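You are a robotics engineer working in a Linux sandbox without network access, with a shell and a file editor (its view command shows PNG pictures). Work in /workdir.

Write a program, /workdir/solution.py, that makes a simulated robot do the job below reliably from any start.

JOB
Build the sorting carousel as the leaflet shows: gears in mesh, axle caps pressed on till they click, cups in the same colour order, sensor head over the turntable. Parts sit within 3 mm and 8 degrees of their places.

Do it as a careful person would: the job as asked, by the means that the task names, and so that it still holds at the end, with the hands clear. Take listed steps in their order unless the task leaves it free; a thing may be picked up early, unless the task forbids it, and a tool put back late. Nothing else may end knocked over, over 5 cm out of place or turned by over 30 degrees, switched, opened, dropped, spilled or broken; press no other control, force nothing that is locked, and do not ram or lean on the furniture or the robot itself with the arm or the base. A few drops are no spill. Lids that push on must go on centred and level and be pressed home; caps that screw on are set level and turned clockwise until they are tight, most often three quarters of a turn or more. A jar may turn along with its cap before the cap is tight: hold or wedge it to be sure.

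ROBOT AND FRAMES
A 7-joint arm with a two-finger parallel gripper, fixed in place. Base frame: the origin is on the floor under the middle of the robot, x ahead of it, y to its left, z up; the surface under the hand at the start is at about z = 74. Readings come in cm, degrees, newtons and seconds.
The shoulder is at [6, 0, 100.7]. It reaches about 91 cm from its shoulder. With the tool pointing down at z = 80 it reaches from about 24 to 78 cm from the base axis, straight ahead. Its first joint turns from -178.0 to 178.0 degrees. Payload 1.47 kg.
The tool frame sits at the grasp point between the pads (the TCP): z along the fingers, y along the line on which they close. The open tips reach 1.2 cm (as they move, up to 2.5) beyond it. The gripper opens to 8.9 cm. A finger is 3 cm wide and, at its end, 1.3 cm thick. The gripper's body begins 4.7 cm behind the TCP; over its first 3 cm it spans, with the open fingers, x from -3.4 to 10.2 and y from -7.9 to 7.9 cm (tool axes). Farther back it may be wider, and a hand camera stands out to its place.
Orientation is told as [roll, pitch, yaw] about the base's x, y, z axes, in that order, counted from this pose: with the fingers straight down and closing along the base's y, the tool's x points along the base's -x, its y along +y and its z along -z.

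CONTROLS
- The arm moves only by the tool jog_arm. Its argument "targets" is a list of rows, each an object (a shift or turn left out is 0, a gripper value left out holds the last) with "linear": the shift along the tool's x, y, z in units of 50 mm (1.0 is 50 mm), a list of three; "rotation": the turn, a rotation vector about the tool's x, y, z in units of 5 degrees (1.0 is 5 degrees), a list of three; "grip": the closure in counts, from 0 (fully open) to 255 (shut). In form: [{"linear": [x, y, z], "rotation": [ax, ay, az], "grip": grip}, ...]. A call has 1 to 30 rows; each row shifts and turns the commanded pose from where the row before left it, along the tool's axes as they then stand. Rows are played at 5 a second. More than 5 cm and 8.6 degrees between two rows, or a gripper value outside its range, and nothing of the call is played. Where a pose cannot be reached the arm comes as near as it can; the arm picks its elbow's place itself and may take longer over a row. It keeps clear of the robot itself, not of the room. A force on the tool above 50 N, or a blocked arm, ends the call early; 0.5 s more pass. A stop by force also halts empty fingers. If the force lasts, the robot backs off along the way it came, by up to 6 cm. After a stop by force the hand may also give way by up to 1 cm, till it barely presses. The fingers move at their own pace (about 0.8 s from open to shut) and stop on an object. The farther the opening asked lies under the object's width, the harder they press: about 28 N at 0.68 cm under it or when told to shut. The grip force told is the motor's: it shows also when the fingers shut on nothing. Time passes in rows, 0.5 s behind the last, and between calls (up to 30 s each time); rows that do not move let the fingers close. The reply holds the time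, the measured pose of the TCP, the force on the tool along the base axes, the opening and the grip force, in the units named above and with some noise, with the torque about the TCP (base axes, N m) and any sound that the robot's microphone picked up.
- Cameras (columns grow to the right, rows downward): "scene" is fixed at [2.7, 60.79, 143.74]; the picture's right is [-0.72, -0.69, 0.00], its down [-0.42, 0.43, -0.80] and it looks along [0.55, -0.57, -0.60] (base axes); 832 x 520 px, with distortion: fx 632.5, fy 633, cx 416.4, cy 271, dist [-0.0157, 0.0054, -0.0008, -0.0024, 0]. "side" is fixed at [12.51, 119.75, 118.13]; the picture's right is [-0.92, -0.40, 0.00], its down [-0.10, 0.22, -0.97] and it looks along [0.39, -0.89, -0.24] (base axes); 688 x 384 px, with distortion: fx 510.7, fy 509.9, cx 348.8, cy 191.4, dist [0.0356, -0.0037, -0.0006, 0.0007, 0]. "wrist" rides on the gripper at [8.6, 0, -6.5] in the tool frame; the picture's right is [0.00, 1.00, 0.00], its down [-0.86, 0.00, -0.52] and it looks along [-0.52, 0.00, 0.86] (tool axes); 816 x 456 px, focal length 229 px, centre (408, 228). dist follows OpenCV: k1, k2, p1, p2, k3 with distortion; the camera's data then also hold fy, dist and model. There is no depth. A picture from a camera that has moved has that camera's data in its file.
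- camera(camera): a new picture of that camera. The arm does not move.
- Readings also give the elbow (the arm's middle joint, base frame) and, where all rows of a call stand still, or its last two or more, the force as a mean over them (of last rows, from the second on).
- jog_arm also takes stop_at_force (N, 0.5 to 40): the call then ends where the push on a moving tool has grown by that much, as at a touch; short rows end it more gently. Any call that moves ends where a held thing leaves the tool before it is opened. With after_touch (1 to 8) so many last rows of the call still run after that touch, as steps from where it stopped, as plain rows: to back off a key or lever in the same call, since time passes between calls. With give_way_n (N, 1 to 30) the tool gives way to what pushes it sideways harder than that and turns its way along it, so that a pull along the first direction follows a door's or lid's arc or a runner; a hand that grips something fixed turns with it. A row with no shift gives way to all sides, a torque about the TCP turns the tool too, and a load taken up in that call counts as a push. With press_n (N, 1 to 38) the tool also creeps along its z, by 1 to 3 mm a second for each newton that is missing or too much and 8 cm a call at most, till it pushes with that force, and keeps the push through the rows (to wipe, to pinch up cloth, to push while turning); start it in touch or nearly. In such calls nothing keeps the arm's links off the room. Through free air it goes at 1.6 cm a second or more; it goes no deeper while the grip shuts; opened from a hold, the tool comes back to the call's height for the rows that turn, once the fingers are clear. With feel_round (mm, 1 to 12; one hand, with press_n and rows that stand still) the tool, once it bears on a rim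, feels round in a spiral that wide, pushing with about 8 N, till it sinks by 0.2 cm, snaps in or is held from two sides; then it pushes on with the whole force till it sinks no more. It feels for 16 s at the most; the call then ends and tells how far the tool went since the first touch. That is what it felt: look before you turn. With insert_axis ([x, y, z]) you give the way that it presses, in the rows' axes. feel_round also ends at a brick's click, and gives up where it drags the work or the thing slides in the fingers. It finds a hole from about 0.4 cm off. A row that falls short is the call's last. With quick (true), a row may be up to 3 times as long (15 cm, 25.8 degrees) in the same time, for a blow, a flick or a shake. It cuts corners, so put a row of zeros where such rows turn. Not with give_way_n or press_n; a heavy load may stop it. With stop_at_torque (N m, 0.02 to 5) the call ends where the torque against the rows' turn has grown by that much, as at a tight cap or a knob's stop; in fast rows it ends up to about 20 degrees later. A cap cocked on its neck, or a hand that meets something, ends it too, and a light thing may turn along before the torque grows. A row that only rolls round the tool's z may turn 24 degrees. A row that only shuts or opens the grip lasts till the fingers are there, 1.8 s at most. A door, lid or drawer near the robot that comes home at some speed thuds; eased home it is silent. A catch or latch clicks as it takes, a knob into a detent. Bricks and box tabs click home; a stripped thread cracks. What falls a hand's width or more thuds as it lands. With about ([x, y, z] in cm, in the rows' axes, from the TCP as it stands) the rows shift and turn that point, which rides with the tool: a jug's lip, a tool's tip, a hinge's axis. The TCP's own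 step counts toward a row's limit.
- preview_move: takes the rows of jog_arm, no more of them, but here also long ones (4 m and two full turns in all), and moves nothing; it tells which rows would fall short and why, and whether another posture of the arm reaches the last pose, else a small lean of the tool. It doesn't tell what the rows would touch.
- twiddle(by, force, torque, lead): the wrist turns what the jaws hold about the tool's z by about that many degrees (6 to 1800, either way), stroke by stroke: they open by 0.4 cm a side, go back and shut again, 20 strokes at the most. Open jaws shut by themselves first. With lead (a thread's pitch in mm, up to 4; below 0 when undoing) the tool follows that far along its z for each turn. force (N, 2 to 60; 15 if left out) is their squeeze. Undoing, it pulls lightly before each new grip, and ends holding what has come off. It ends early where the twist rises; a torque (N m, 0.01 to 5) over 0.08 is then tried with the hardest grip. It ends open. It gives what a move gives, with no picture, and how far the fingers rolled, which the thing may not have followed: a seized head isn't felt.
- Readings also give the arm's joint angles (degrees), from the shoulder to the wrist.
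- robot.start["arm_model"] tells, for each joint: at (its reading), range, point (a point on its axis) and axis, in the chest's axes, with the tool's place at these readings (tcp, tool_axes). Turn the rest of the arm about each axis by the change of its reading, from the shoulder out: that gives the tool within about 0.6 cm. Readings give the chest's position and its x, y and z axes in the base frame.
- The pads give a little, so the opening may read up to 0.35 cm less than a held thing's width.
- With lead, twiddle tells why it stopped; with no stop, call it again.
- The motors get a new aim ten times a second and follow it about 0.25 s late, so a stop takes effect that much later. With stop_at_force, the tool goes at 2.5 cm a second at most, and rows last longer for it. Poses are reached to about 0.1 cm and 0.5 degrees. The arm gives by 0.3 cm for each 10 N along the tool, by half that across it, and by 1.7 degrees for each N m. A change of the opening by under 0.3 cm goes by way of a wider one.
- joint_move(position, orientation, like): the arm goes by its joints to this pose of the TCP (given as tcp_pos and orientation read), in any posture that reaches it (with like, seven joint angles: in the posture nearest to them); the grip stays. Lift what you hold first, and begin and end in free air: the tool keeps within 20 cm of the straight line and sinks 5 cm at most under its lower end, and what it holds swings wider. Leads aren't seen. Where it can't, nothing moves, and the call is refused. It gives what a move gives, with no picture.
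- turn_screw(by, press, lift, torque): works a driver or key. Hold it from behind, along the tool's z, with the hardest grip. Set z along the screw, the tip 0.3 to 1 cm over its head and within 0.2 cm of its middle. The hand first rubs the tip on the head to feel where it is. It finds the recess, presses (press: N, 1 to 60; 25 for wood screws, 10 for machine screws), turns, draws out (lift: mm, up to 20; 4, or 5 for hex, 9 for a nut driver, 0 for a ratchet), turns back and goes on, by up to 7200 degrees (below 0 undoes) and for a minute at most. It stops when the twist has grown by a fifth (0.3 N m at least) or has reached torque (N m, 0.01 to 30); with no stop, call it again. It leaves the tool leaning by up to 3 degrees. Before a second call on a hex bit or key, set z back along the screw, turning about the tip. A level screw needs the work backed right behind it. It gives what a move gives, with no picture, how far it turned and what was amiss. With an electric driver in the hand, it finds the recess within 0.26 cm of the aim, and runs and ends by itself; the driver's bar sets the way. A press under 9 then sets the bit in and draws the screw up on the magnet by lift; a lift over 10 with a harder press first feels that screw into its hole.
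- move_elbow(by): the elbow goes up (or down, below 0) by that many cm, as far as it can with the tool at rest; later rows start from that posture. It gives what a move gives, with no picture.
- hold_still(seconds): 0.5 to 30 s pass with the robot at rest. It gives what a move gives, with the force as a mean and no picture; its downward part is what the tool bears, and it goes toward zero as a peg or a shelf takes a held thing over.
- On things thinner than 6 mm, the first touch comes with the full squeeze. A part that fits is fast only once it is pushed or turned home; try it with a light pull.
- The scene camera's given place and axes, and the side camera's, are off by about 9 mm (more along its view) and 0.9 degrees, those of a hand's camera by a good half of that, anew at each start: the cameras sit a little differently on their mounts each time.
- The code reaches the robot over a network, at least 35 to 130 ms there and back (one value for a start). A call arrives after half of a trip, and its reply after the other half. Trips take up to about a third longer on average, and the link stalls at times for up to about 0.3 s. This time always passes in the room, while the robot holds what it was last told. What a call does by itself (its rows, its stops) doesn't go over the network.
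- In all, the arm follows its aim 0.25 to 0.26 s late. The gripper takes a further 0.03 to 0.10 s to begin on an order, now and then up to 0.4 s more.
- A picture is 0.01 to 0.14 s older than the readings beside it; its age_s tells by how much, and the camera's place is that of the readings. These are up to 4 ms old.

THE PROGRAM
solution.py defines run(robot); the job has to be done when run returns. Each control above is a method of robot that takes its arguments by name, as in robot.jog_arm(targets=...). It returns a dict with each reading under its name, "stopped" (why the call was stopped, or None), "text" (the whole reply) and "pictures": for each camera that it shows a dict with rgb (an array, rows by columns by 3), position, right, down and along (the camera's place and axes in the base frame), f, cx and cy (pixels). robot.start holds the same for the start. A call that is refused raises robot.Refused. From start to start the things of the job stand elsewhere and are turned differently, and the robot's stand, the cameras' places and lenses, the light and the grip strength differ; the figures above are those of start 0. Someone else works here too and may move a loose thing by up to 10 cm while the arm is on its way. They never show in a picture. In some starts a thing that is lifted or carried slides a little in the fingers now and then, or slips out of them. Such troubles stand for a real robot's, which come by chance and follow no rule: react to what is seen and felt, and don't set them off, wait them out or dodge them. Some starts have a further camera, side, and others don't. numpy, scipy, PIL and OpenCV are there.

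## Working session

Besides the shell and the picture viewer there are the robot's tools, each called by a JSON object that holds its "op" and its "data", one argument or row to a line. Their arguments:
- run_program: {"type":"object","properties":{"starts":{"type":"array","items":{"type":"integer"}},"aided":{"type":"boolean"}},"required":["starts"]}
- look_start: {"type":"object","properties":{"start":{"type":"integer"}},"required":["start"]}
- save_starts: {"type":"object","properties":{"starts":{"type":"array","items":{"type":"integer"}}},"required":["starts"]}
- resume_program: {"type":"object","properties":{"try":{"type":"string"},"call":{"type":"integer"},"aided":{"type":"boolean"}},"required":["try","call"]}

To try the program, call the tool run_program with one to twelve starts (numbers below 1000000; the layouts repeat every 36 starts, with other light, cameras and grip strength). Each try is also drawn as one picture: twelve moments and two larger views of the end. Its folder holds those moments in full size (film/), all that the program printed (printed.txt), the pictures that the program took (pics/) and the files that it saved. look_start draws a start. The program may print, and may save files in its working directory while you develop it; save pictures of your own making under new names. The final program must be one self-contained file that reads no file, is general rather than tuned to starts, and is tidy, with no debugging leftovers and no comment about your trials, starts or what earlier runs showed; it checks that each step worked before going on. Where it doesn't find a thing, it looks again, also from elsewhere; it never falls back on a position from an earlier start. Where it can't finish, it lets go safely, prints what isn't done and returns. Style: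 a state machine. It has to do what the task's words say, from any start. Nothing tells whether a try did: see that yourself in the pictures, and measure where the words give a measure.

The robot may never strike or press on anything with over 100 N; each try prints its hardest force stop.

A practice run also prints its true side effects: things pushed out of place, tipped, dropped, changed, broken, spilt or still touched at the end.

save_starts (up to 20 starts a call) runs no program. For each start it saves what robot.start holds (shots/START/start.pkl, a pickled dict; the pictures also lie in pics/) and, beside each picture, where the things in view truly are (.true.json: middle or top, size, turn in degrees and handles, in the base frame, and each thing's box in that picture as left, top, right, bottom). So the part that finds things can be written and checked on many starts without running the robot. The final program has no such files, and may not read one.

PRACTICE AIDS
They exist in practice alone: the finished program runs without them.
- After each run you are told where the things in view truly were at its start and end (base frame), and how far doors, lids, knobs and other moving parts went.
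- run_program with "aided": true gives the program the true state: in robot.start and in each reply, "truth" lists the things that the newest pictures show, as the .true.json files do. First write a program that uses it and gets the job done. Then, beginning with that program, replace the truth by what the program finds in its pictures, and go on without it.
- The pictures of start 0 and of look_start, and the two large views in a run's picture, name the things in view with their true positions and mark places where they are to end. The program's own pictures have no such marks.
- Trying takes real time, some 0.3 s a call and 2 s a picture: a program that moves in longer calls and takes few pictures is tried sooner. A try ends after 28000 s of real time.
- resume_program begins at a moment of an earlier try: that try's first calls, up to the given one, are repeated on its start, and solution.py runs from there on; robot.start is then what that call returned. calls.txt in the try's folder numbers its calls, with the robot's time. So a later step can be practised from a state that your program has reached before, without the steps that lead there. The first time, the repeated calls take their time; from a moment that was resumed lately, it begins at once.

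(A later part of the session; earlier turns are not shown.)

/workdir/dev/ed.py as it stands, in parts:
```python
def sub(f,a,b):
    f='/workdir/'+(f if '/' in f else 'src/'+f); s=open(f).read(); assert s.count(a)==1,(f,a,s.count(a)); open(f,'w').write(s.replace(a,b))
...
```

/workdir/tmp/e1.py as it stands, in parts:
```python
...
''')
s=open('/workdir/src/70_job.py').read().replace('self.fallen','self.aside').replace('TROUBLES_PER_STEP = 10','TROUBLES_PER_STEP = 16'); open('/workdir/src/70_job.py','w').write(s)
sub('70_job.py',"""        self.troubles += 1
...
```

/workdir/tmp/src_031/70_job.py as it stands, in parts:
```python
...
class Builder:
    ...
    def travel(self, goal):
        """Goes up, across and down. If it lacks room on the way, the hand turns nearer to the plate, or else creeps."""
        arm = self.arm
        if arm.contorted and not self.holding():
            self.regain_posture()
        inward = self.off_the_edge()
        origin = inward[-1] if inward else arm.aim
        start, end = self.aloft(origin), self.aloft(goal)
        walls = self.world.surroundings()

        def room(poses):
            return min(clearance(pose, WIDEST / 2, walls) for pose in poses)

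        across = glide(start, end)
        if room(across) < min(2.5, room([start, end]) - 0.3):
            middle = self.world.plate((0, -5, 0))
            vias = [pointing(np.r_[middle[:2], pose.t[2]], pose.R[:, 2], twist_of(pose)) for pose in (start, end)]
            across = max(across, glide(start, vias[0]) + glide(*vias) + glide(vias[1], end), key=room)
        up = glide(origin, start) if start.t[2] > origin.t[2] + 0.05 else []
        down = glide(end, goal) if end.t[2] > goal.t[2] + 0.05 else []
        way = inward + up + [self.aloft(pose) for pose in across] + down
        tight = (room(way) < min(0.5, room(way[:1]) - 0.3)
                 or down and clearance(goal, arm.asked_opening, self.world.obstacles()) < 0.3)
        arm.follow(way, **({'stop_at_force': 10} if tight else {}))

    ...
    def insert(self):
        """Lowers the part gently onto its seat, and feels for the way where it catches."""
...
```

View /workdir/tmp/a.png

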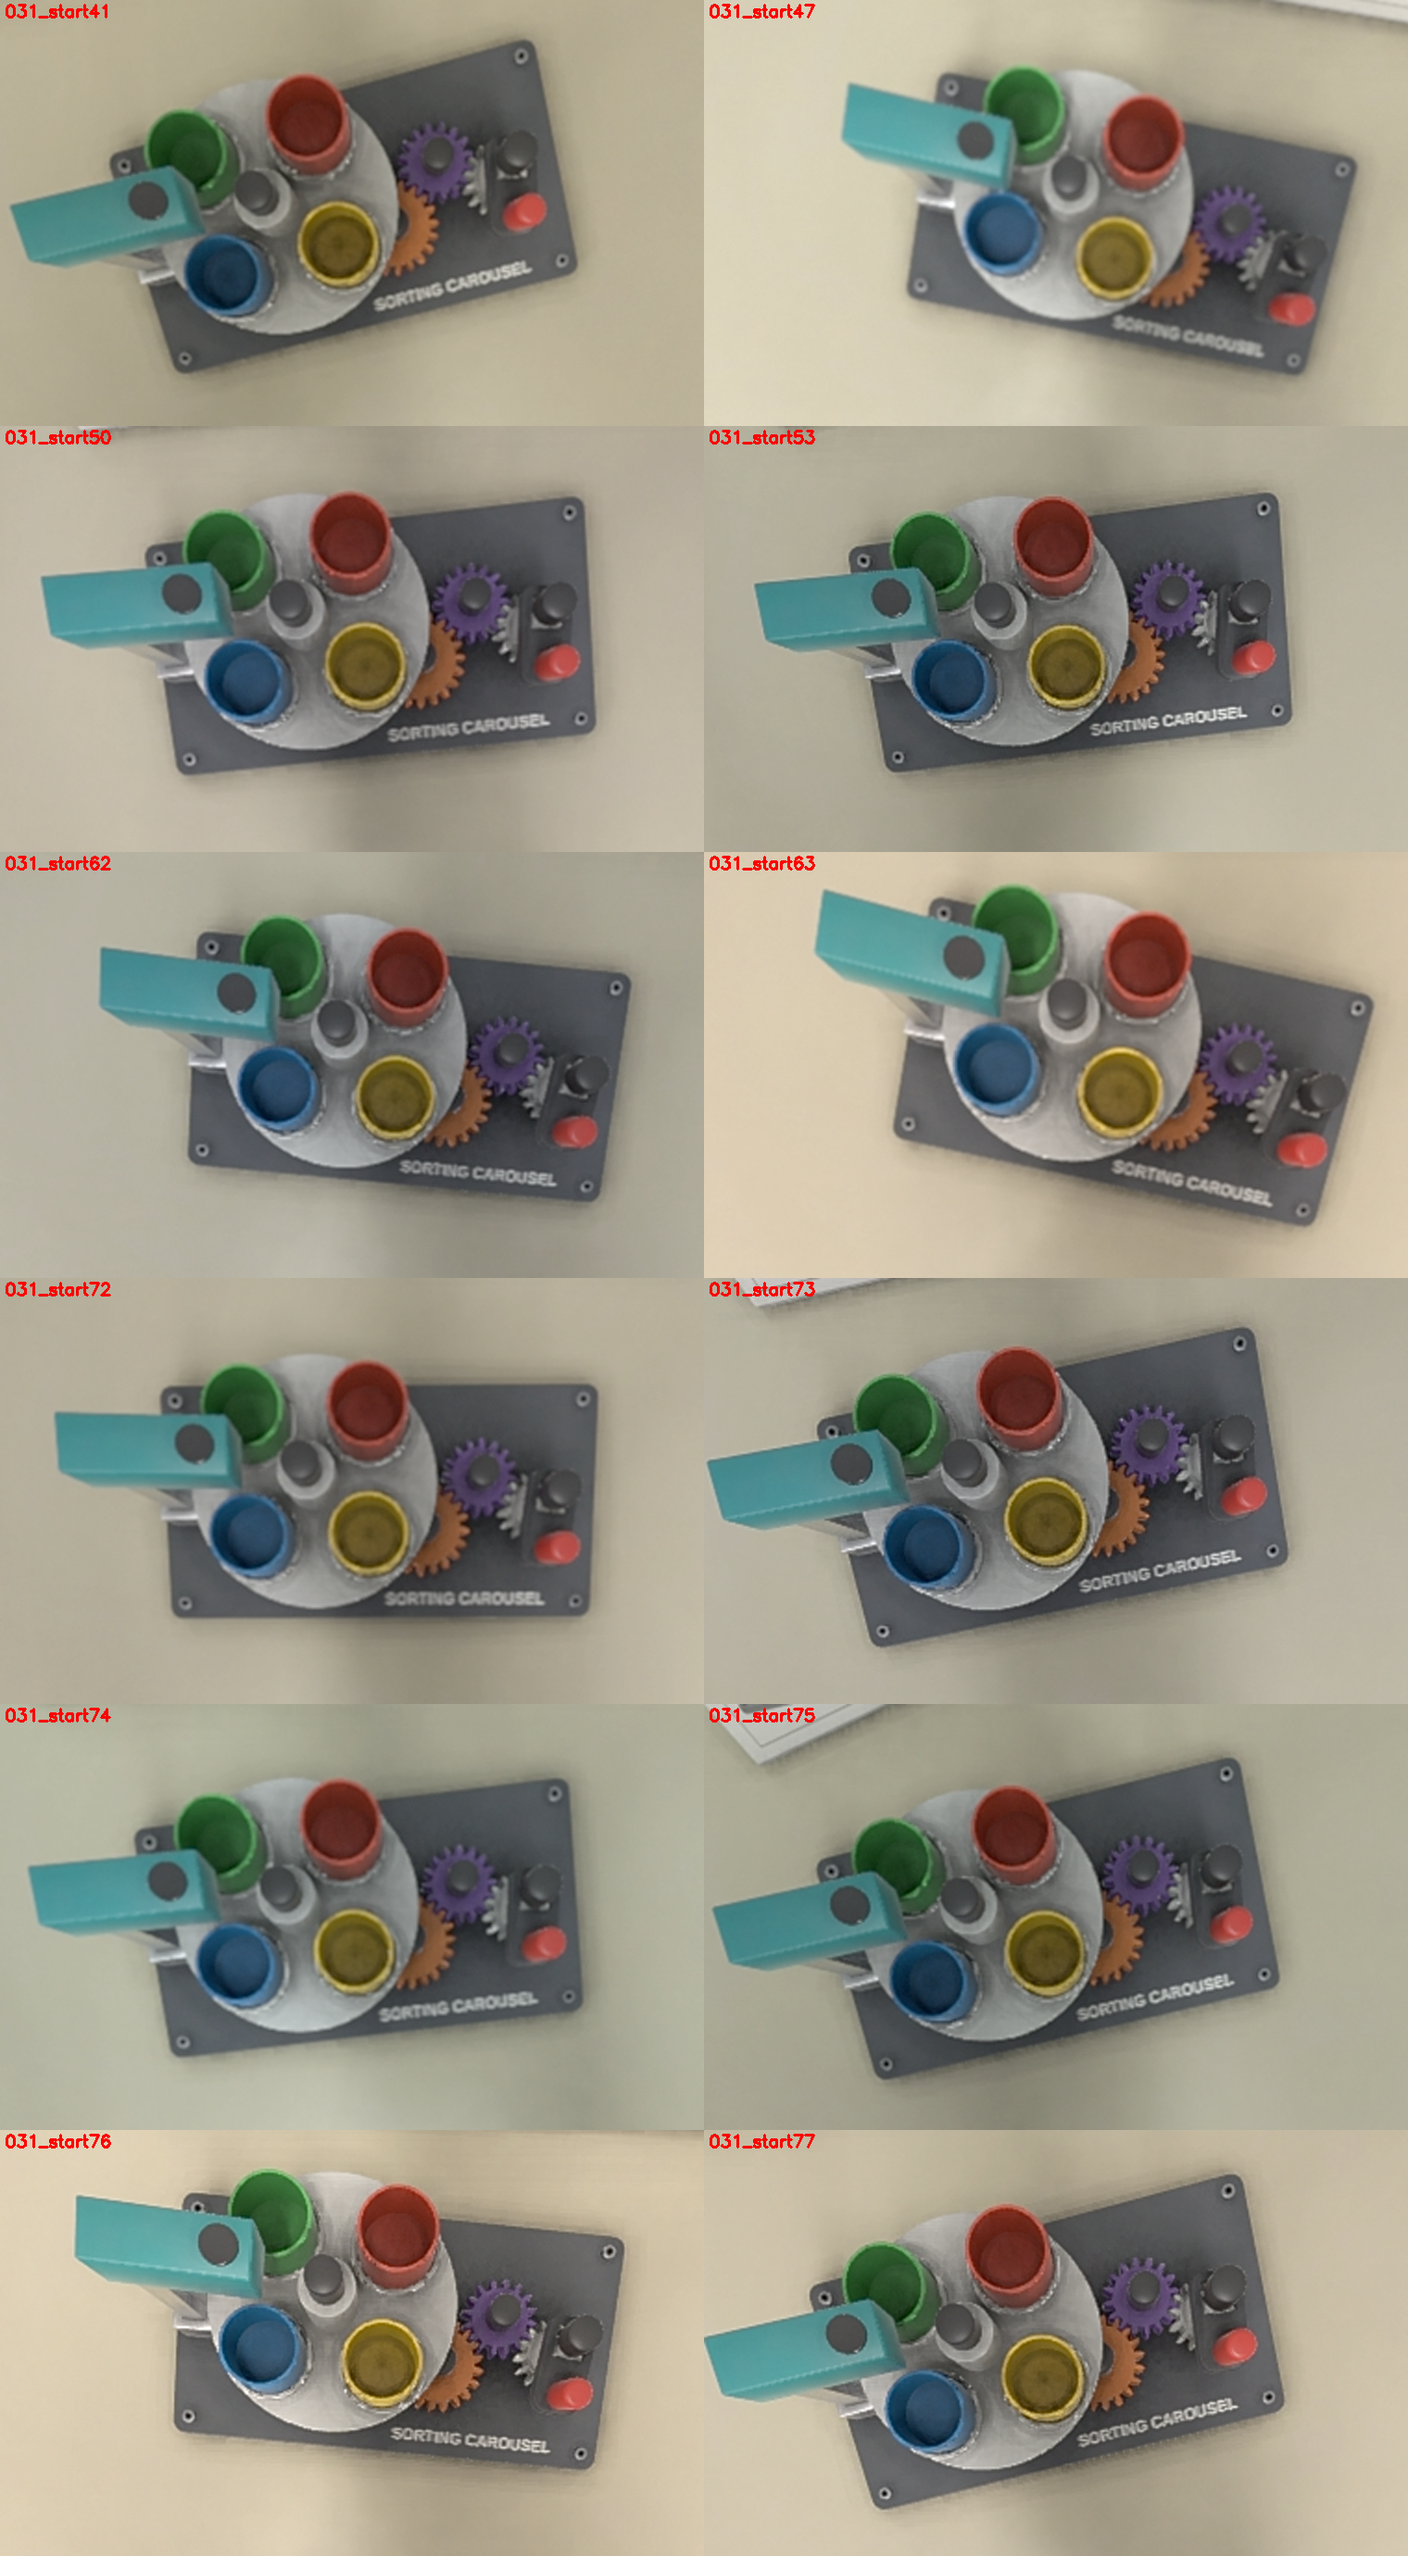

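```bash
cd /workdir && python - <<'E'
import sys; sys.path.insert(0,'dev')
from ed import *
f='src/70_job.py'
sub(f,'''        """Goes up, across and down. If it lacks room on the way, the hand turns nearer to the plate, or else creeps."""
''','''        """Goes up, across and down, with a held part first away from the table's edge.

        If it lacks room on the way, the hand turns nearer to the plate, or else creeps.
        """
''')
E
dev/build.sh; awk 'length>120' solution.py | wc -l; wc -l solution.py; python -m pyflakes solution.py 2>&1 | head; python -c "import solution; print('ok')"; grep -nE "open\(|pickle|truth|debug|TODO|start [0-9]" solution.py; grep -n "print(" solution.py; md5sum solution.py; cp solution.py tmp/solution_032.py
```

```text
0
2035 solution.py
python3.13: No module named pyflakes
ok
1907:        print('Not done: a cap is loose.' if self.cap_is_loose() else 'The carousel is built.')
1916:            print(f'{self.step.name if self.step else "getting ready"}: {trouble}')
2026:                print(f'while giving up: {trouble}')
2028:        print('Not done:', ', '.join(step.name for step in STEPS if step.name not in built) or 'the last look')
183f3f59d1dd7be70c59ab2daa55ee96  solution.py
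```

{"op": "run_program", "data": {
  "starts": [28,29,30,31,32,33,34,35,78,79,80,81]
}}

```text
start 28: the program ran to its end; ended at 829 s after 354 calls; force stops 0; side effects: none; picture: runs/032_start28/film.png
truly, at the start (base frame, cm): large gear middle [69.7, -28.6, 75.9], turned -74.0 degrees; medium gear middle [58.1, -43.9, 74.5], turned -101.0 degrees; small gear middle [66.3, -40.4, 74.5], turned 78.0 degrees; pinion middle [69.2, -50.5, 75.9], turned 150.0 degrees; brass bush middle [48.8, -23.1, 74.7], turned -49.0 degrees; brass bush middle [44.8, -17.2, 74.7], turned -118.0 degrees; brass bush middle [47.6, -9.1, 74.7], turned 21.0 degrees; brass bush middle [41.5, -24.3, 74.7], turned -119.0 degrees; turntable middle [74.7, 29.3, 75.5], turned 46.0 degrees; red sorting cup middle [59.5, 27.6, 75.2], turned -80.0 degrees; green sorting cup middle [57.9, 19.8, 75.2], turned -127.0 degrees; blue sorting cup middle [49.2, 11.3, 75.2], turned -48.0 degrees; yellow sorting cup middle [44.5, 2.6, 75.2], turned 60.0 degrees; crank handle middle [58.7, -24.9, 75.8], turned -157.0 degrees; square mast middle [49.8, -31.0, 74.7], turned 20.0 degrees; sensor head middle [57.7, -34.4, 75.2], turned -72.0 degrees
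truly, at the end (base frame, cm): large gear middle [66.0, -1.8, 78.3], turned 0.0 degrees; medium gear middle [64.0, -8.0, 76.9], turned -165.0 degrees; small gear middle [67.0, -11.4, 76.9], turned 154.0 degrees; pinion middle [65.2, -14.7, 78.3], turned 175.0 degrees; brass bush middle [66.0, -1.8, 75.7], turned -57.0 degrees; brass bush middle [67.0, -11.4, 75.7], turned -103.0 degrees; brass bush middle [64.0, -8.0, 75.7], turned 8.0 degrees; brass bush middle [65.2, -14.7, 75.7], turned -120.0 degrees; turntable middle [66.0, -1.8, 80.8], turned 90.0 degrees; red sorting cup middle [69.0, -4.9, 81.0], turned -169.0 degrees; green sorting cup middle [69.0, 1.2, 81.0], turned -97.0 degrees; blue sorting cup middle [63.0, 1.2, 81.0], turned -123.0 degrees; yellow sorting cup middle [63.0, -4.8, 81.0], turned 105.0 degrees; crank handle middle [63.8, -14.6, 81.1], turned 175.0 degrees; square mast middle [66.0, 6.6, 80.1], turned 180.0 degrees; sensor head middle [66.0, 4.3, 84.5], turned -90.0 degrees
small gear: the arm did not get there (stopped in row 15: the held thing left the tool; the commanded pose is now the measured one)
The carousel is built.

start 29: the program ran to its end; ended at 1895 s after 735 calls; force stops 0; side effects: none; picture: runs/032_start29/film.png
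truly, at the start (base frame, cm): large gear middle [65.6, -27.7, 75.9], turned -155.0 degrees; medium gear middle [50.6, -38.8, 74.5], turned 71.0 degrees; small gear middle [65.8, -39.7, 74.5], turned 169.0 degrees; pinion middle [54.9, -15.7, 75.9], turned -106.0 degrees; brass bush middle [37.1, 8.3, 74.7], turned -122.0 degrees; brass bush middle [61.0, -15.1, 74.7], turned 59.0 degrees; brass bush middle [44.8, 1.7, 74.7], turned -63.0 degrees; brass bush middle [42.1, -22.3, 74.7], turned -20.0 degrees; turntable middle [66.0, 39.3, 75.5], turned 124.0 degrees; red sorting cup middle [52.4, 22.6, 75.2], turned 132.0 degrees; green sorting cup middle [46.6, 29.3, 75.2], turned 9.0 degrees; blue sorting cup middle [37.9, 21.4, 75.2], turned -135.0 degrees; yellow sorting cup middle [43.2, 36.8, 75.2], turned 131.0 degrees; crank handle middle [51.1, -23.3, 75.8], turned -180.0 degrees; square mast middle [38.1, -17.1, 74.7], turned 3.0 degrees; sensor head middle [46.5, -14.4, 75.2], turned -103.0 degrees
truly, at the end (base frame, cm): large gear middle [61.0, 8.2, 78.3], turned 0.0 degrees; medium gear middle [59.0, 2.0, 76.9], turned 0.0 degrees; small gear middle [62.0, -1.4, 76.9], turned -94.0 degrees; pinion middle [60.2, -4.7, 78.3], turned 172.0 degrees; brass bush middle [60.2, -4.7, 75.7], turned -127.0 degrees; brass bush middle [61.0, 8.2, 75.7], turned -37.0 degrees; brass bush middle [59.0, 2.0, 75.7], turned -58.0 degrees; turntable middle [61.0, 8.2, 80.8], turned -179.0 degrees; red sorting cup middle [64.0, 5.2, 81.0], turned 147.0 degrees; green sorting cup middle [64.1, 11.3, 81.0], turned 38.0 degrees; blue sorting cup middle [57.9, 11.3, 81.0], turned -42.0 degrees; yellow sorting cup middle [58.0, 5.1, 81.0], turned 127.0 degrees; crank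 handle middle [58.8, -4.5, 81.1], turned 171.0 degrees; square mast middle [61.0, 16.7, 80.1], turned 180.0 degrees; sensor head middle [61.0, 14.3, 84.5], turned -90.0 degrees; axle cap middle [60.2, -4.7, 81.3], turned -73.0 degrees
bush for the large gear: nothing of the right width is between the fingers
bush for the small gear: the part does not go home
large gear: the part does not go home
cap for the medium gear: the cap did not snap on
cap for the medium gear: the cap did not snap on
cap for the medium gear: the cap did not snap on
cap for the large gear: the cap did not snap on
cap for the pinion: the cap did not snap on
cap for the pinion: the part does not go home
The carousel is built.

start 30: the program ran to its end; ended at 788 s after 361 calls; force stops 0; side effects: none; picture: runs/032_start30/film.png
truly, at the start (base frame, cm): large gear middle [60.4, -18.4, 75.9], turned 145.0 degrees; medium gear middle [48.8, 4.3, 74.5], turned 158.0 degrees; small gear middle [40.3, -27.1, 74.5], turned -70.0 degrees; pinion middle [59.9, -39.1, 75.9], turned -156.0 degrees; brass bush middle [37.9, 22.9, 74.7], turned -19.0 degrees; brass bush middle [38.5, -2.9, 74.7], turned -171.0 degrees; brass bush middle [51.6, -12.5, 74.7], turned -28.0 degrees; brass bush middle [53.0, -27.5, 74.7], turned -21.0 degrees; turntable middle [63.5, 35.2, 75.5], turned -34.0 degrees; red sorting cup middle [43.7, -3.9, 75.2], turned 87.0 degrees; green sorting cup middle [49.3, 20.5, 75.2], turned -39.0 degrees; blue sorting cup middle [47.4, 46.0, 75.2], turned 0.0 degrees; yellow sorting cup middle [42.9, 38.7, 75.2], turned -103.0 degrees; crank handle middle [50.4, -20.7, 75.8], turned 122.0 degrees; square mast middle [42.8, -14.4, 74.7], turned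 -11.0 degrees; sensor head middle [52.5, -40.4, 75.2], turned 109.0 degrees
truly, at the end (base frame, cm): large gear middle [61.0, 8.2, 78.3], turned -1.0 degrees; medium gear middle [59.0, 1.9, 76.9], turned 71.0 degrees; small gear middle [62.0, -1.4, 76.9], turned -94.0 degrees; pinion middle [60.2, -4.7, 78.3], turned 176.0 degrees; brass bush middle [62.0, -1.4, 75.7], turned -61.0 degrees; brass bush middle [59.0, 2.0, 75.7], turned 91.0 degrees; brass bush middle [61.0, 8.2, 75.7], turned 58.0 degrees; turntable middle [61.0, 8.2, 80.8], turned -90.0 degrees; red sorting cup middle [64.0, 5.1, 81.0], turned 12.0 degrees; green sorting cup middle [64.1, 11.3, 81.0], turned -9.0 degrees; blue sorting cup middle [58.0, 11.3, 81.0], turned 30.0 degrees; yellow sorting cup middle [58.0, 5.2, 81.0], turned -104.0 degrees; crank handle middle [58.8, -4.6, 81.1], turned 176.0 degrees; square mast middle [61.0, 16.7, 80.1], turned 180.0 degrees; sensor head middle [61.0, 14.3, 84.5], turned -90.0 degrees; axle cap middle [61.0, 8.2, 83.2], turned -119.0 degrees
The carousel is built.

start 31: the program ran to its end; ended at 881 s after 430 calls; force stops 0; side effects: sc bush2 on the floor; picture: runs/032_start31/film.png
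truly, at the start (base frame, cm): large gear middle [74.9, -11.2, 75.9], turned 30.0 degrees; medium gear middle [68.4, -26.4, 74.5], turned 43.0 degrees; small gear middle [62.3, -15.3, 74.5], turned -78.0 degrees; pinion middle [79.2, -32.2, 75.9], turned -158.0 degrees; brass bush middle [56.8, 34.9, 74.7], turned -136.0 degrees; brass bush middle [77.9, -20.8, 74.7], turned 128.0 degrees; brass bush middle [45.9, 14.6, 74.7], turned 92.0 degrees; brass bush middle [53.0, 6.5, 74.7], turned 19.0 degrees; turntable middle [73.8, 41.7, 75.5], turned 25.0 degrees; red sorting cup middle [58.3, 26.7, 75.2], turned 107.0 degrees; green sorting cup middle [57.4, 17.1, 75.2], turned 151.0 degrees; blue sorting cup middle [53.4, 40.7, 75.2], turned 34.0 degrees; yellow sorting cup middle [60.5, 41.4, 75.2], turned -18.0 degrees; crank handle middle [55.3, -12.6, 75.8], turned 74.0 degrees; square mast middle [48.4, -14.5, 74.7], turned -5.0 degrees; sensor head middle [57.5, -2.3, 75.2], turned -154.0 degrees
truly, at the end (base frame, cm): large gear middle [74.9, -11.2, 75.9], turned 30.0 degrees; medium gear middle [68.4, -26.4, 74.5], turned 43.0 degrees; small gear middle [62.3, -15.3, 74.5], turned -78.0 degrees; pinion middle [79.2, -32.2, 75.9], turned -158.0 degrees; brass bush middle [72.0, 3.6, 75.7], turned 171.0 degrees; brass bush middle [69.0, 7.0, 75.7], turned 174.0 degrees; brass bush middle [32.5, 12.0, 0.9], turned -52.0 degrees; brass bush middle [71.0, 13.2, 75.7], turned -46.0 degrees; turntable middle [73.8, 41.7, 75.5], turned 25.0 degrees; red sorting cup middle [58.3, 26.7, 75.2], turned 107.0 degrees; green sorting cup middle [57.4, 17.1, 75.2], turned 151.0 degrees; blue sorting cup middle [53.4, 40.7, 75.2], turned 34.0 degrees; yellow sorting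 cup middle [60.5, 41.4, 75.2], turned -18.0 degrees; crank handle middle [55.3, -12.6, 75.8], turned 74.0 degrees; square mast middle [48.4, -14.5, 74.7], turned -5.0 degrees; sensor head middle [57.5, -2.3, 75.2], turned -154.0 degrees
bush for the medium gear: the arm did not get there (stopped in row 21: the held thing left the tool; the commanded pose is now the measured one)
bush for the small gear: the arm did not get there (stopped in row 25: the held thing left the tool; the commanded pose is now the measured one)
bush for the small gear: the arm did not get there (stopped in row 8: the held thing left the tool; the commanded pose is now the measured one)
bush for the pinion: the part is not to be found
bush for the pinion: the part is not to be found
bush for the pinion: the part is not to be found
bush for the pinion: the part is not to be found
bush for the pinion: the part is not to be found
bush for the pinion: the part is not to be found
bush for the pinion: the part is not to be found
bush for the pinion: the part is not to be found
bush for the pinion: the part is not to be found
bush for the pinion: the part is not to be found
bush for the pinion: the part is not to be found
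bush for the pinion: the part is not to be found
bush for the pinion: the part is not to be found
bush for the pinion: the part is not to be found
bush for the pinion: the part is not to be found
bush for the pinion: the part is not to be found
Not done: bush for the pinion, large gear, medium gear, small gear, pinion, cap for the medium gear, cap for the small gear, turntable, crank, cap for the large gear, cap for the pinion, red cup, green cup, blue cup, yellow cup, mast, sensor head

start 32: the program ran to its end; ended at 783 s after 346 calls; force stops 0; side effects: none; picture: runs/032_start32/film.png
truly, at the start (base frame, cm): large gear middle [67.6, -23.6, 75.9], turned -55.0 degrees; medium gear middle [60.3, -44.3, 74.5], turned 72.0 degrees; small gear middle [71.8, -36.5, 74.5], turned 18.0 degrees; pinion middle [76.7, -10.0, 75.9], turned -105.0 degrees; brass bush middle [54.5, 13.6, 74.7], turned 104.0 degrees; brass bush middle [54.4, -16.0, 74.7], turned 162.0 degrees; brass bush middle [43.9, -1.3, 74.7], turned 24.0 degrees; brass bush middle [48.7, -5.6, 74.7], turned -47.0 degrees; turntable middle [74.5, 32.7, 75.5], turned 42.0 degrees; red sorting cup middle [59.5, 38.1, 75.2], turned 165.0 degrees; green sorting cup middle [55.8, 3.0, 75.2], turned -161.0 degrees; blue sorting cup middle [49.8, 39.6, 75.2], turned 39.0 degrees; yellow sorting cup middle [44.7, 19.3, 75.2], turned -34.0 degrees; crank handle middle [53.9, -31.2, 75.8], turned 27.0 degrees; square mast middle [43.2, -25.2, 74.7], turned 2.0 degrees; sensor head middle [49.5, -38.6, 75.2], turned -160.0 degrees
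truly, at the end (base frame, cm): large gear middle [66.0, 3.2, 78.3], turned 1.0 degrees; medium gear middle [64.0, -3.1, 76.9], turned -21.0 degrees; small gear middle [67.0, -6.4, 76.9], turned -5.0 degrees; pinion middle [65.2, -9.7, 78.3], turned -3.0 degrees; brass bush middle [66.0, 3.2, 75.7], turned 126.0 degrees; brass bush middle [64.0, -3.0, 75.7], turned 66.0 degrees; brass bush middle [65.2, -9.7, 75.7], turned -52.0 degrees; brass bush middle [67.0, -6.4, 75.7], turned -59.0 degrees; turntable middle [66.0, 3.2, 80.8], turned 89.0 degrees; red sorting cup middle [69.1, 0.1, 81.0], turned 76.0 degrees; green sorting cup middle [69.2, 6.1, 81.0], turned -100.0 degrees; blue sorting cup middle [63.1, 6.2, 81.0], turned -37.0 degrees; yellow sorting cup middle [63.0, 0.2, 81.0], turned -21.0 degrees; crank handle middle [63.8, -9.7, 81.1], turned 177.0 degrees; square mast middle [66.0, 11.7, 80.1], turned 180.0 degrees; sensor head middle [66.0, 9.4, 84.5], turned -90.0 degrees
The carousel is built.

start 33: the program ran to its end; ended at 842 s after 359 calls; force stops 0; side effects: none; picture: runs/032_start33/film.png
truly, at the start (base frame, cm): large gear middle [56.5, -37.3, 75.9], turned -1.0 degrees; medium gear middle [68.8, -43.0, 74.5], turned 8.0 degrees; small gear middle [56.8, -54.3, 74.5], turned 124.0 degrees; pinion middle [50.1, -28.0, 75.9], turned 178.0 degrees; brass bush middle [49.5, 3.5, 74.7], turned 87.0 degrees; brass bush middle [47.4, -14.3, 74.7], turned -68.0 degrees; brass bush middle [74.9, -7.6, 74.7], turned 69.0 degrees; brass bush middle [47.4, -18.3, 74.7], turned 71.0 degrees; turntable middle [63.3, 21.1, 75.5], turned 158.0 degrees; red sorting cup middle [39.9, 7.2, 75.2], turned -103.0 degrees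; green sorting cup middle [38.1, -13.1, 75.2], turned -105.0 degrees; blue sorting cup middle [46.2, 25.1, 75.2], turned 17.0 degrees; yellow sorting cup middle [41.6, 17.1, 75.2], turned 38.0 degrees; crank handle middle [42.3, -23.0, 75.8], turned 69.0 degrees; square mast middle [41.2, -33.0, 74.7], turned 36.0 degrees; sensor head middle [47.0, -47.8, 75.2], turned -84.0 degrees
truly, at the end (base frame, cm): large gear middle [61.0, -6.8, 78.3], turned 90.0 degrees; medium gear middle [59.0, -13.1, 76.9], turned 124.0 degrees; small gear middle [62.0, -16.4, 76.9], turned 86.0 degrees; pinion middle [60.2, -19.7, 78.3], turned -5.0 degrees; brass bush middle [61.0, -6.8, 75.7], turned 145.0 degrees; brass bush middle [60.2, -19.7, 75.7], turned -67.0 degrees; brass bush middle [62.0, -16.4, 75.7], turned 67.0 degrees; brass bush middle [59.0, -13.0, 75.7], turned -82.0 degrees; turntable middle [61.0, -6.8, 80.8], turned 179.0 degrees; red sorting cup middle [64.0, -9.9, 81.0], turned 167.0 degrees; green sorting cup middle [64.2, -3.8, 81.0], turned 164.0 degrees; blue sorting cup middle [58.1, -3.8, 81.0], turned -59.0 degrees; yellow sorting cup middle [58.0, -9.8, 81.0], turned 52.0 degrees; crank handle middle [58.8, -19.6, 81.1], turned 175.0 degrees; square mast middle [61.0, 1.6, 80.1], turned 180.0 degrees; sensor head middle [61.0, -0.7, 84.5], turned -90.0 degrees
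The carousel is built.

start 34: the program ran to its end; ended at 1048 s after 446 calls; force stops 0; side effects: none; picture: runs/032_start34/film.png
truly, at the start (base frame, cm): large gear middle [68.4, -18.2, 75.9], turned 143.0 degrees; medium gear middle [63.0, -40.7, 74.5], turned 96.0 degrees; small gear middle [52.4, -32.6, 74.5], turned 9.0 degrees; pinion middle [49.6, -13.9, 75.9], turned -176.0 degrees; brass bush middle [44.1, -8.2, 74.7], turned 94.0 degrees; brass bush middle [75.5, -4.1, 74.7], turned 69.0 degrees; brass bush middle [53.4, 10.0, 74.7], turned -14.0 degrees; brass bush middle [49.4, 3.6, 74.7], turned -100.0 degrees; turntable middle [68.9, 34.3, 75.5], turned -75.0 degrees; red sorting cup middle [45.2, 34.5, 75.2], turned -98.0 degrees; green sorting cup middle [55.4, 35.6, 75.2], turned 5.0 degrees; blue sorting cup middle [43.3, 13.7, 75.2], turned 164.0 degrees; yellow sorting cup middle [51.3, 16.9, 75.2], turned 59.0 degrees; crank handle middle [58.9, -26.6, 75.8], turned -79.0 degrees; square mast middle [43.8, -21.0, 74.7], turned 8.0 degrees; sensor head middle [46.9, -2.2, 75.2], turned -152.0 degrees
truly, at the end (base frame, cm): large gear middle [66.0, 8.2, 78.3], turned 2.0 degrees; medium gear middle [64.0, 2.0, 76.9], turned -76.0 degrees; small gear middle [67.0, -1.4, 76.9], turned 132.0 degrees; pinion middle [65.2, -4.7, 78.3], turned -6.0 degrees; brass bush middle [65.3, -4.7, 75.7], turned 96.0 degrees; brass bush middle [64.0, 2.0, 75.7], turned -52.0 degrees; brass bush middle [66.0, 8.2, 75.7], turned 141.0 degrees; brass bush middle [67.0, -1.4, 75.7], turned -96.0 degrees; turntable middle [66.0, 8.2, 80.8], turned -177.0 degrees; red sorting cup middle [69.2, 5.3, 81.0], turned -177.0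 degrees; green sorting cup middle [68.9, 11.4, 81.0], turned 37.0 degrees; blue sorting cup middle [62.8, 11.1, 81.0], turned -78.0 degrees; yellow sorting cup middle [63.2, 5.0, 81.0], turned -45.0 degrees; crank handle middle [63.8, -4.6, 81.1], turned 174.0 degrees; square mast middle [66.0, 16.6, 80.1], turned 180.0 degrees; sensor head middle [66.0, 14.3, 84.5], turned -90.0 degrees
bush for the large gear: nothing of the right width is between the fingers
bush for the large gear: the part does not go home
The carousel is built.

start 35: the program ran to its end; ended at 867 s after 382 calls; force stops 0; side effects: none; picture: runs/032_start35/film.png
truly, at the start (base frame, cm): large gear middle [62.7, -20.6, 75.9], turned -88.0 degrees; medium gear middle [72.4, -31.1, 74.5], turned -167.0 degrees; small gear middle [62.5, -31.5, 74.5], turned 44.0 degrees; pinion middle [69.8, -44.3, 75.9], turned -27.0 degrees; brass bush middle [47.9, 24.3, 74.7], turned 148.0 degrees; brass bush middle [53.4, -34.5, 74.7], turned -105.0 degrees; brass bush middle [55.7, -2.6, 74.7], turned 163.0 degrees; brass bush middle [51.1, -18.2, 74.7], turned 103.0 degrees; turntable middle [67.9, 29.7, 75.5], turned 169.0 degrees; red sorting cup middle [53.6, 4.6, 75.2], turned 155.0 degrees; green sorting cup middle [44.6, 39.0, 75.2], turned -123.0 degrees; blue sorting cup middle [51.1, 31.6, 75.2], turned 81.0 degrees; yellow sorting cup middle [51.1, 14.7, 75.2], turned 13.0 degrees; crank handle middle [46.9, 0.2, 75.8], turned -1.0 degrees; square mast middle [41.2, -24.4, 74.7], turned 4.0 degrees; sensor head middle [45.0, -8.2, 75.2], turned 157.0 degrees
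truly, at the end (base frame, cm): large gear middle [66.0, 3.1, 78.3], turned -89.0 degrees; medium gear middle [64.0, -3.1, 76.9], turned 123.0 degrees; small gear middle [67.0, -6.4, 76.9], turned 19.0 degrees; pinion middle [65.2, -9.7, 78.3], turned -5.0 degrees; brass bush middle [67.0, -6.4, 75.7], turned 120.0 degrees; brass bush middle [65.2, -9.7, 75.7], turned -76.0 degrees; brass bush middle [66.0, 3.2, 75.7], turned -154.0 degrees; brass bush middle [64.0, -3.0, 75.7], turned 45.0 degrees; turntable middle [66.0, 3.2, 80.8], turned 93.0 degrees; red sorting cup middle [69.2, 0.3, 81.0], turned 67.0 degrees; green sorting cup middle [68.9, 6.3, 81.0], turned -90.0 degrees; blue sorting cup middle [62.9, 6.0, 81.0], turned 8.0 degrees; yellow sorting cup middle [63.1, -0.1, 81.0], turned 45.0 degrees; crank handle middle [63.8, -9.6, 81.1], turned 175.0 degrees; square mast middle [66.0, 11.7, 80.1], turned 180.0 degrees; sensor head middle [66.0, 9.4, 84.5], turned -90.0 degrees
The carousel is built.

start 78: the program ran to its end; ended at 954 s after 411 calls; force stops 0; side effects: none; picture: runs/032_start78/film.png
truly, at the start (base frame, cm): large gear middle [64.7, -16.6, 75.9], turned 155.0 degrees; medium gear middle [55.4, -33.6, 74.5], turned 156.0 degrees; small gear middle [67.5, -33.1, 74.5], turned 143.0 degrees; pinion middle [55.1, -8.3, 75.9], turned 81.0 degrees; brass bush middle [49.9, 26.4, 74.7], turned -28.0 degrees; brass bush middle [40.8, -29.8, 74.7], turned 5.0 degrees; brass bush middle [37.8, -3.9, 74.7], turned 97.0 degrees; brass bush middle [55.9, -14.0, 74.7], turned -89.0 degrees; turntable middle [76.8, 40.5, 75.5], turned 87.0 degrees; red sorting cup middle [64.5, 29.5, 75.2], turned 65.0 degrees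; green sorting cup middle [39.0, 5.2, 75.2], turned -100.0 degrees; blue sorting cup middle [54.0, 37.9, 75.2], turned -74.0 degrees; yellow sorting cup middle [46.5, 49.9, 75.2], turned 151.0 degrees; crank handle middle [47.1, -10.6, 75.8], turned -179.0 degrees; square mast middle [45.6, -23.4, 74.7], turned -11.0 degrees; sensor head middle [47.4, -2.1, 75.2], turned -108.0 degrees
truly, at the end (base frame, cm): large gear middle [61.0, 13.2, 78.3], turned -90.0 degrees; medium gear middle [59.0, 7.0, 76.9], turned 70.0 degrees; small gear middle [62.0, 3.6, 76.9], turned 86.0 degrees; pinion middle [60.3, 0.3, 78.3], turned -6.0 degrees; brass bush middle [61.0, 13.2, 75.7], turned 67.0 degrees; brass bush middle [60.3, 0.3, 75.7], turned 46.0 degrees; brass bush middle [62.0, 3.6, 75.7], turned 37.0 degrees; brass bush middle [59.0, 7.0, 75.7], turned -160.0 degrees; turntable middle [61.0, 13.2, 80.8], turned -1.0 degrees; red sorting cup middle [64.0, 10.1, 81.0], turned -27.0 degrees; green sorting cup middle [64.2, 16.1, 81.0], turned -70.0 degrees; blue sorting cup middle [58.1, 16.2, 81.0], turned -165.0 degrees; yellow sorting cup middle [57.9, 10.2, 81.0], turned -179.0 degrees; crank handle middle [58.8, 0.5, 81.1], turned 174.0 degrees; square mast middle [61.0, 21.6, 80.1], turned 180.0 degrees; sensor head middle [61.0, 19.3, 84.5], turned -90.0 degrees
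bush for the large gear: the arm did not get there (stopped in row 13: the held thing left the tool; the commanded pose is now the measured one)
bush for the pinion: the arm did not get there (stopped in row 7: the held thing left the tool; the commanded pose is now the measured one)
large gear: the arm did not get there (stopped in row 9: the held thing left the tool; the commanded pose is now the measured one)
The carousel is built.

start 79: the program ran to its end; ended at 1052 s after 419 calls; force stops 0; side effects: none; picture: runs/032_start79/film.png
truly, at the start (base frame, cm): large gear middle [69.1, -32.3, 75.9], turned 123.0 degrees; medium gear middle [74.0, -46.8, 74.5], turned 3.0 degrees; small gear middle [63.3, -44.6, 74.5], turned 12.0 degrees; pinion middle [54.5, -49.9, 75.9], turned 112.0 degrees; brass bush middle [78.3, 1.3, 74.7], turned 101.0 degrees; brass bush middle [44.2, -33.0, 74.7], turned 145.0 degrees; brass bush middle [40.7, -42.3, 74.7], turned 61.0 degrees; brass bush middle [44.1, -4.0, 74.7], turned 168.0 degrees; turntable middle [79.3, 26.0, 75.5], turned -137.0 degrees; red sorting cup middle [62.2, 11.5, 75.2], turned -98.0 degrees; green sorting cup middle [53.4, -6.6, 75.2], turned -73.0 degrees; blue sorting cup middle [57.8, 33.2, 75.2], turned -63.0 degrees; yellow sorting cup middle [51.2, 10.6, 75.2], turned 106.0 degrees; crank handle middle [42.4, -19.9, 75.8], turned 136.0 degrees; square mast middle [53.3, -23.1, 74.7], turned 5.0 degrees; sensor head middle [50.8, -38.8, 75.2], turned -160.0 degrees
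truly, at the end (base frame, cm): large gear middle [66.0, -1.9, 78.3], turned 90.0 degrees; medium gear middle [64.0, -8.1, 76.9], turned 142.0 degrees; small gear middle [67.0, -11.4, 76.9], turned -72.0 degrees; pinion middle [65.2, -14.7, 78.3], turned 178.0 degrees; brass bush middle [66.0, -1.8, 75.7], turned 54.0 degrees; brass bush middle [64.0, -8.0, 75.7], turned -56.0 degrees; brass bush middle [65.3, -14.7, 75.7], turned 89.0 degrees; brass bush middle [67.0, -11.4, 75.7], turned 161.0 degrees; turntable middle [66.0, -1.8, 80.8], turned 180.0 degrees; red sorting cup middle [69.1, -4.9, 81.0], turned 97.0 degrees; green sorting cup middle [69.1, 1.2, 81.0], turned -29.0 degrees; blue sorting cup middle [63.0, 1.2, 81.0], turned -153.0 degrees; yellow sorting cup middle [63.0, -4.8, 81.0], turned 136.0 degrees; crank handle middle [63.8, -14.6, 81.1], turned 178.0 degrees; square mast middle [66.0, 6.6, 80.1], turned 180.0 degrees; sensor head middle [66.0, 4.3, 84.5], turned -90.0 degrees
getting ready: the pictures of the plate do not agree
bush for the medium gear: the part has left the fingers
small gear: the arm did not get there (stopped in row 14: the held thing left the tool; the commanded pose is now the measured one)
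turntable: the arm did not get there (stopped in row 8: the held thing left the tool; the commanded pose is now the measured one)
The carousel is built.

start 80: the program ran to its end; ended at 1072 s after 442 calls; force stops 0; side effects: none; picture: runs/032_start80/film.png
truly, at the start (base frame, cm): large gear middle [64.3, -22.5, 75.9], turned 152.0 degrees; medium gear middle [45.2, -43.7, 74.5], turned -125.0 degrees; small gear middle [64.5, -33.1, 74.5], turned -23.0 degrees; pinion middle [53.0, -26.7, 75.9], turned 2.0 degrees; brass bush middle [71.2, 3.5, 74.7], turned -127.0 degrees; brass bush middle [49.9, -4.0, 74.7], turned -113.0 degrees; brass bush middle [45.9, -15.7, 74.7], turned -172.0 degrees; brass bush middle [46.7, -10.3, 74.7], turned -126.0 degrees; turntable middle [68.2, 32.3, 75.5], turned -163.0 degrees; red sorting cup middle [50.2, 37.5, 75.2], turned 112.0 degrees; green sorting cup middle [47.6, 6.0, 75.2], turned 128.0 degrees; blue sorting cup middle [38.7, 28.8, 75.2], turned -52.0 degrees; yellow sorting cup middle [39.5, 41.2, 75.2], turned -75.0 degrees; crank handle middle [43.4, -26.4, 75.8], turned 74.0 degrees; square mast middle [37.5, -20.5, 74.7], turned -13.0 degrees; sensor head middle [65.8, -42.5, 75.2], turned -143.0 degrees
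truly, at the end (base frame, cm): large gear middle [61.0, 3.2, 78.3], turned 0.0 degrees; medium gear middle [59.0, -3.0, 76.9], turned 141.0 degrees; small gear middle [62.0, -6.4, 76.9], turned -48.0 degrees; pinion middle [60.3, -9.7, 78.3], turned 175.0 degrees; brass bush middle [61.0, 3.2, 75.7], turned -70.0 degrees; brass bush middle [59.0, -3.0, 75.7], turned -148.0 degrees; brass bush middle [60.2, -9.7, 75.7], turned 169.0 degrees; brass bush middle [62.0, -6.4, 75.7], turned -178.0 degrees; turntable middle [61.0, 3.2, 80.8], turned 90.0 degrees; red sorting cup middle [64.1, 0.2, 81.0], turned 47.0 degrees; green sorting cup middle [64.1, 6.3, 81.0], turned 152.0 degrees; blue sorting cup middle [58.0, 6.2, 81.0], turned -141.0 degrees; yellow sorting cup middle [58.1, 0.2, 81.0], turned -46.0 degrees; crank handle middle [58.8, -9.5, 81.1], turned 175.0 degrees; square mast middle [61.0, 11.6, 80.1], turned 180.0 degrees; sensor head middle [61.0, 9.3, 84.5], turned -90.0 degrees
bush for the medium gear: the arm did not get there (stopped in row 8: the held thing left the tool; the commanded pose is now the measured one)
bush for the small gear: the part has left the fingers
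cap for the pinion: nothing of the right width is between the fingers
red cup: the arm did not get there (stopped in row 11: the held thing left the tool; the commanded pose is now the measured one)
The carousel is built.

start 81: the program ran to its end; ended at 795 s after 336 calls; force stops 0; side effects: none; picture: runs/032_start81/film.png
truly, at the start (base frame, cm): large gear middle [65.1, -29.4, 75.9], turned 54.0 degrees; medium gear middle [51.9, -42.0, 74.5], turned -59.0 degrees; small gear middle [60.3, -41.4, 74.5], turned 157.0 degrees; pinion middle [45.6, -25.2, 75.9], turned -82.0 degrees; brass bush middle [42.1, 3.2, 74.7], turned -151.0 degrees; brass bush middle [46.1, -1.1, 74.7], turned 11.0 degrees; brass bush middle [50.1, -35.3, 74.7], turned 78.0 degrees; brass bush middle [70.5, 3.6, 74.7], turned -158.0 degrees; turntable middle [70.2, 30.0, 75.5], turned -121.0 degrees; red sorting cup middle [44.9, 9.1, 75.2], turned 148.0 degrees; green sorting cup middle [59.9, 15.6, 75.2], turned -86.0 degrees; blue sorting cup middle [40.0, 28.2, 75.2], turned 107.0 degrees; yellow sorting cup middle [36.0, 5.1, 75.2], turned 127.0 degrees; crank handle middle [53.8, -27.3, 75.8], turned -71.0 degrees; square mast middle [40.4, -25.1, 74.7], turned 6.0 degrees; sensor head middle [40.8, -42.5, 75.2], turned 126.0 degrees
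truly, at the end (base frame, cm): large gear middle [61.0, -1.9, 78.3], turned -90.0 degrees; medium gear middle [59.0, -8.0, 76.9], turned -110.0 degrees; small gear middle [62.0, -11.4, 76.9], turned -71.0 degrees; pinion middle [60.2, -14.7, 78.3], turned 176.0 degrees; brass bush middle [62.0, -11.4, 75.7], turned -161.0 degrees; brass bush middle [59.0, -8.0, 75.7], turned 15.0 degrees; brass bush middle [60.2, -14.7, 75.7], turned 78.0 degrees; brass bush middle [61.0, -1.8, 75.7], turned 110.0 degrees; turntable middle [61.0, -1.8, 80.8], turned 179.0 degrees; red sorting cup middle [64.1, -4.9, 81.0], turned 56.0 degrees; green sorting cup middle [64.1, 1.1, 81.0], turned -56.0 degrees; blue sorting cup middle [58.1, 1.2, 81.0], turned 17.0 degrees; yellow sorting cup middle [57.9, -4.8, 81.0], turned 155.0 degrees; crank handle middle [58.8, -14.5, 81.1], turned 176.0 degrees; square mast middle [61.0, 6.7, 80.1], turned 180.0 degrees; sensor head middle [61.0, 4.5, 84.5], turned -90.0 degrees
The carousel is built.
```

```bash
cd /workdir; ls runs/032_start29 runs/032_start29/pics | head -20; head -c 1500 runs/032_start29/calls.txt; echo; cat runs/032_start29/pics/$(ls runs/032_start29/pics | grep json | sed -n 5p) | head -c 600
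```

```text
runs/032_start29:
calls.txt
film
film.png
pics
printed.txt
solution.py

runs/032_start29/pics:
000_scene.json
000_scene.png
000_side.json
000_side.png
000_wrist.json
000_wrist.png
004_wrist.json
004_wrist.png
007_wrist.json
007_wrist.png
009_wrist.json
1 4.1 s joint_move
2 6.5 s jog_arm
3 6.6 s camera
4 12.5 s jog_arm
5 12.6 s camera
6 16.3 s jog_arm
7 16.4 s camera
8 21.1 s jog_arm
9 21.2 s camera
10 24.8 s jog_arm
11 24.9 s camera
12 32.1 s jog_arm
13 32.2 s camera
14 38.8 s jog_arm
15 39.0 s camera
16 46.2 s jog_arm
17 46.4 s camera
18 58.6 s jog_arm
19 58.7 s camera
20 66.2 s jog_arm
21 66.3 s camera
22 73.3 s jog_arm
23 73.4 s camera
24 84.5 s jog_arm
25 84.6 s camera
26 95.3 s jog_arm
27 98.0 s jog_arm
28 99.2 s jog_arm
29 100.2 s jog_arm
30 101.4 s jog_arm
31 102.6 s jog_arm
32 104.7 s jog_arm
33 106.1 s jog_arm
34 109.4 s jog_arm
35 109.5 s camera
36 117.8 s jog_arm
37 117.9 s camera
38 122.5 s jog_arm
39 122.7 s camera
40 127.3 s jog_arm
41 127.4 s camera
42 144.0 s jog_arm
43 144.2 s camera
44 156.4 s jog_arm
45 159.0 s jog_arm
46 160.2 s jog_arm
47 165.2 s jog_arm
48 165.3 s camera
49 173.7 s jog_arm
50 173.8 s camera
51 176.3 s jog_arm
52 177.4 s jog_arm
53 178.4 s jog_arm
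54 180.0 s jog_arm
55 181.7 s jog_arm
56 193.5 s jog_arm
57 194.9 s jog_arm
58 197.0 s jog_arm
59 198.4 s jog_arm
60 198.5 s camera
61 204.1 s jog_arm
62 204.2 s camera
63 208.1 s jog_arm
64 210.8 s jog_arm
65 212.0 s jog_arm
66 213.0 s jog_arm
67 217.1 s jog_arm
68 217.2 s camera
69 220.4 s jog_arm
70 220.5 s camera
71 223.5 s jog_arm
72 225.3 s jog_arm
73 226.9 s jog_arm
74 234.0 s jog_arm
75 235.1 s jog_arm
76 237.1 s jog_arm
77 238.5 s jog_arm
78 238.6 s camera
79 243.9 s jog_arm
80 244.0 s camera
81 249.5 s jog_arm
82 252.1 s jog_arm
83 2
{"position": [51.97, -3.4, 95.34], "right": [-0.8103, 0.586, -0.0037], "down": [0.5, 0.6947, 0.5172], "along": [0.3057, 0.4172, -0.8559], "f": 228.8, "cx": 408.0, "cy": 228.0, "age_s": 0.022}
```

```bash
cd /workdir && grep -n "def calibrate" -A42 src/35_find.py; grep -n "def find_plate" -A30 src/35_find.py | head -50
```

```text
67:def calibrate(views, guess):
68-    """The fit of the plate, and the camera's mount, that explain all the views of the plate."""
69-    def model(n, half_turn=0):
70-        return (standing(guess.t[0] + n[0], guess.t[1] + n[1], TABLE, guess.yaw + half_turn + n[2]),
71-                GIVEN_MOUNT @ Pose(turn(n[3:6]), n[6:9]))
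72-
73-    spreads = (2, 2, 3, 1, 1, 1, 1, 1, 1)
74-    rough = fit_edges(views, PLATE_OUTLINE, model, np.zeros(9), spreads, (40, 40, 30, 30, 20, 20, 14, 10, 6, 4, 3))
75-    fit = max((fit_edges(views, PLATE, functools.partial(model, half_turn=half_turn), rough.numbers, spreads)
76-               for half_turn in (0, 180)), key=lambda fit: fit.match)
77-    return fit, model(fit.numbers)[1]
78-
79-
80-def table_colour_around(views, plate):
81-    ring = plate(along_loop(level(rectangle(PLATE_SIZE[0] + 6, PLATE_SIZE[1] + 6), 0), 0.5)[0])
82-    return np.median(np.vstack([view.sample(view.project(ring)[None])[0][view.shows(ring)] for view in views]), 0)
83-
84-
85-class Part:
86-    """A part where it was last seen; sureness is 0 to 1, distance that of the camera then."""
87-
88-    def __init__(self, kind, pose, sureness=1.0, distance=0.0):
89-        self.kind, self.pose, self.sureness, self.distance = kind, pose, sureness, distance
90-
91-    @property
92-    def corners(self):
93-        return self.pose(self.kind.shape.corners)
94-
95-    @property
96-    def middle(self):
97-        return self.pose(self.kind.shape.middle)
98-
99-    def covers(self, point):
100-        footprint = cv2.convexHull(self.corners[:, :2].astype(np.float32))
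101-        return cv2.pointPolygonTest(footprint, (float(point[0]), float(point[1])), True) > -0.4
102-
103-
104-def best_start(view, shape, poses, reach, others=()):
105-    """Of these poses, each shifted by up to reach cm, the one on the strongest edges."""
106-    stride = max(1.0, reach / 3 * view.focal / length(poses[0](shape.middle) - view.camera.t))
107-    shifts = stride * np.array(list(itertools.product(range(-3, 4) if reach else [0], repeat=2)))
108-    best, best_score = poses[0], 0
109-    for pose in poses:
45:def find_plate(view):
46-    """The pose of a dark rectangle of the plate's size, which may yet be off by half a turn."""
47-    xs, ys = np.arange(5, 105, 0.5), np.arange(-90, 90, 0.5)
48-    pixels, seen = plan_view(view, standing(0, 0, TABLE + PLATE_TOP / 2), xs, ys)
49-    brightness = view.sample(pixels).mean(-1)
50-    dark = np.where(seen, brightness < 0.58 * np.median(brightness[seen]), 0.4).astype(np.float32)
51-    in_reach = abs(np.hypot(xs[:, None], ys) - 65) < 25
52-    around = level(np.array(list(itertools.product(np.linspace(-20, 20, 81), repeat=2))), 0)
53-    best = (0, 0, 0, 0)
54-    for yaw in range(0, 180, 3):
55-        outside = (abs(standing(0, 0, 0, -yaw)(around)[:, :2]) - np.divide(PLATE_SIZE, 2)).max(1)
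56-        inner, band = outside < 0, (outside > 0) & (outside < 2.5)
57-        kernel = (inner / inner.sum() - band / band.sum()).reshape(81, 81).astype(np.float32)
58-        score = cv2.filter2D(dark, -1, kernel) * in_reach
59-        i, j = np.unravel_index(score.argmax(), score.shape)
60-        best = max(best, (score[i, j], xs[i], ys[j], yaw))
61-    score, x, y, yaw = best
62-    if score < 0.45:
63-        return None
64-    return standing(x, y, TABLE, yaw)
65-
66-
67-def calibrate(views, guess):
68-    """The fit of the plate, and the camera's mount, that explain all the views of the plate."""
69-    def model(n, half_turn=0):
70-        return (standing(guess.t[0] + n[0], guess.t[1] + n[1], TABLE, guess.yaw + half_turn + n[2]),
71-                GIVEN_MOUNT @ Pose(turn(n[3:6]), n[6:9]))
72-
73-    spreads = (2, 2, 3, 1, 1, 1, 1, 1, 1)
74-    rough = fit_edges(views, PLATE_OUTLINE, model, np.zeros(9), spreads, (40, 40, 30, 30, 20, 20, 14, 10, 6, 4, 3))
75-    fit = max((fit_edges(views, PLATE, functools.partial(model, half_turn=half_turn), rough.numbers, spreads)
```

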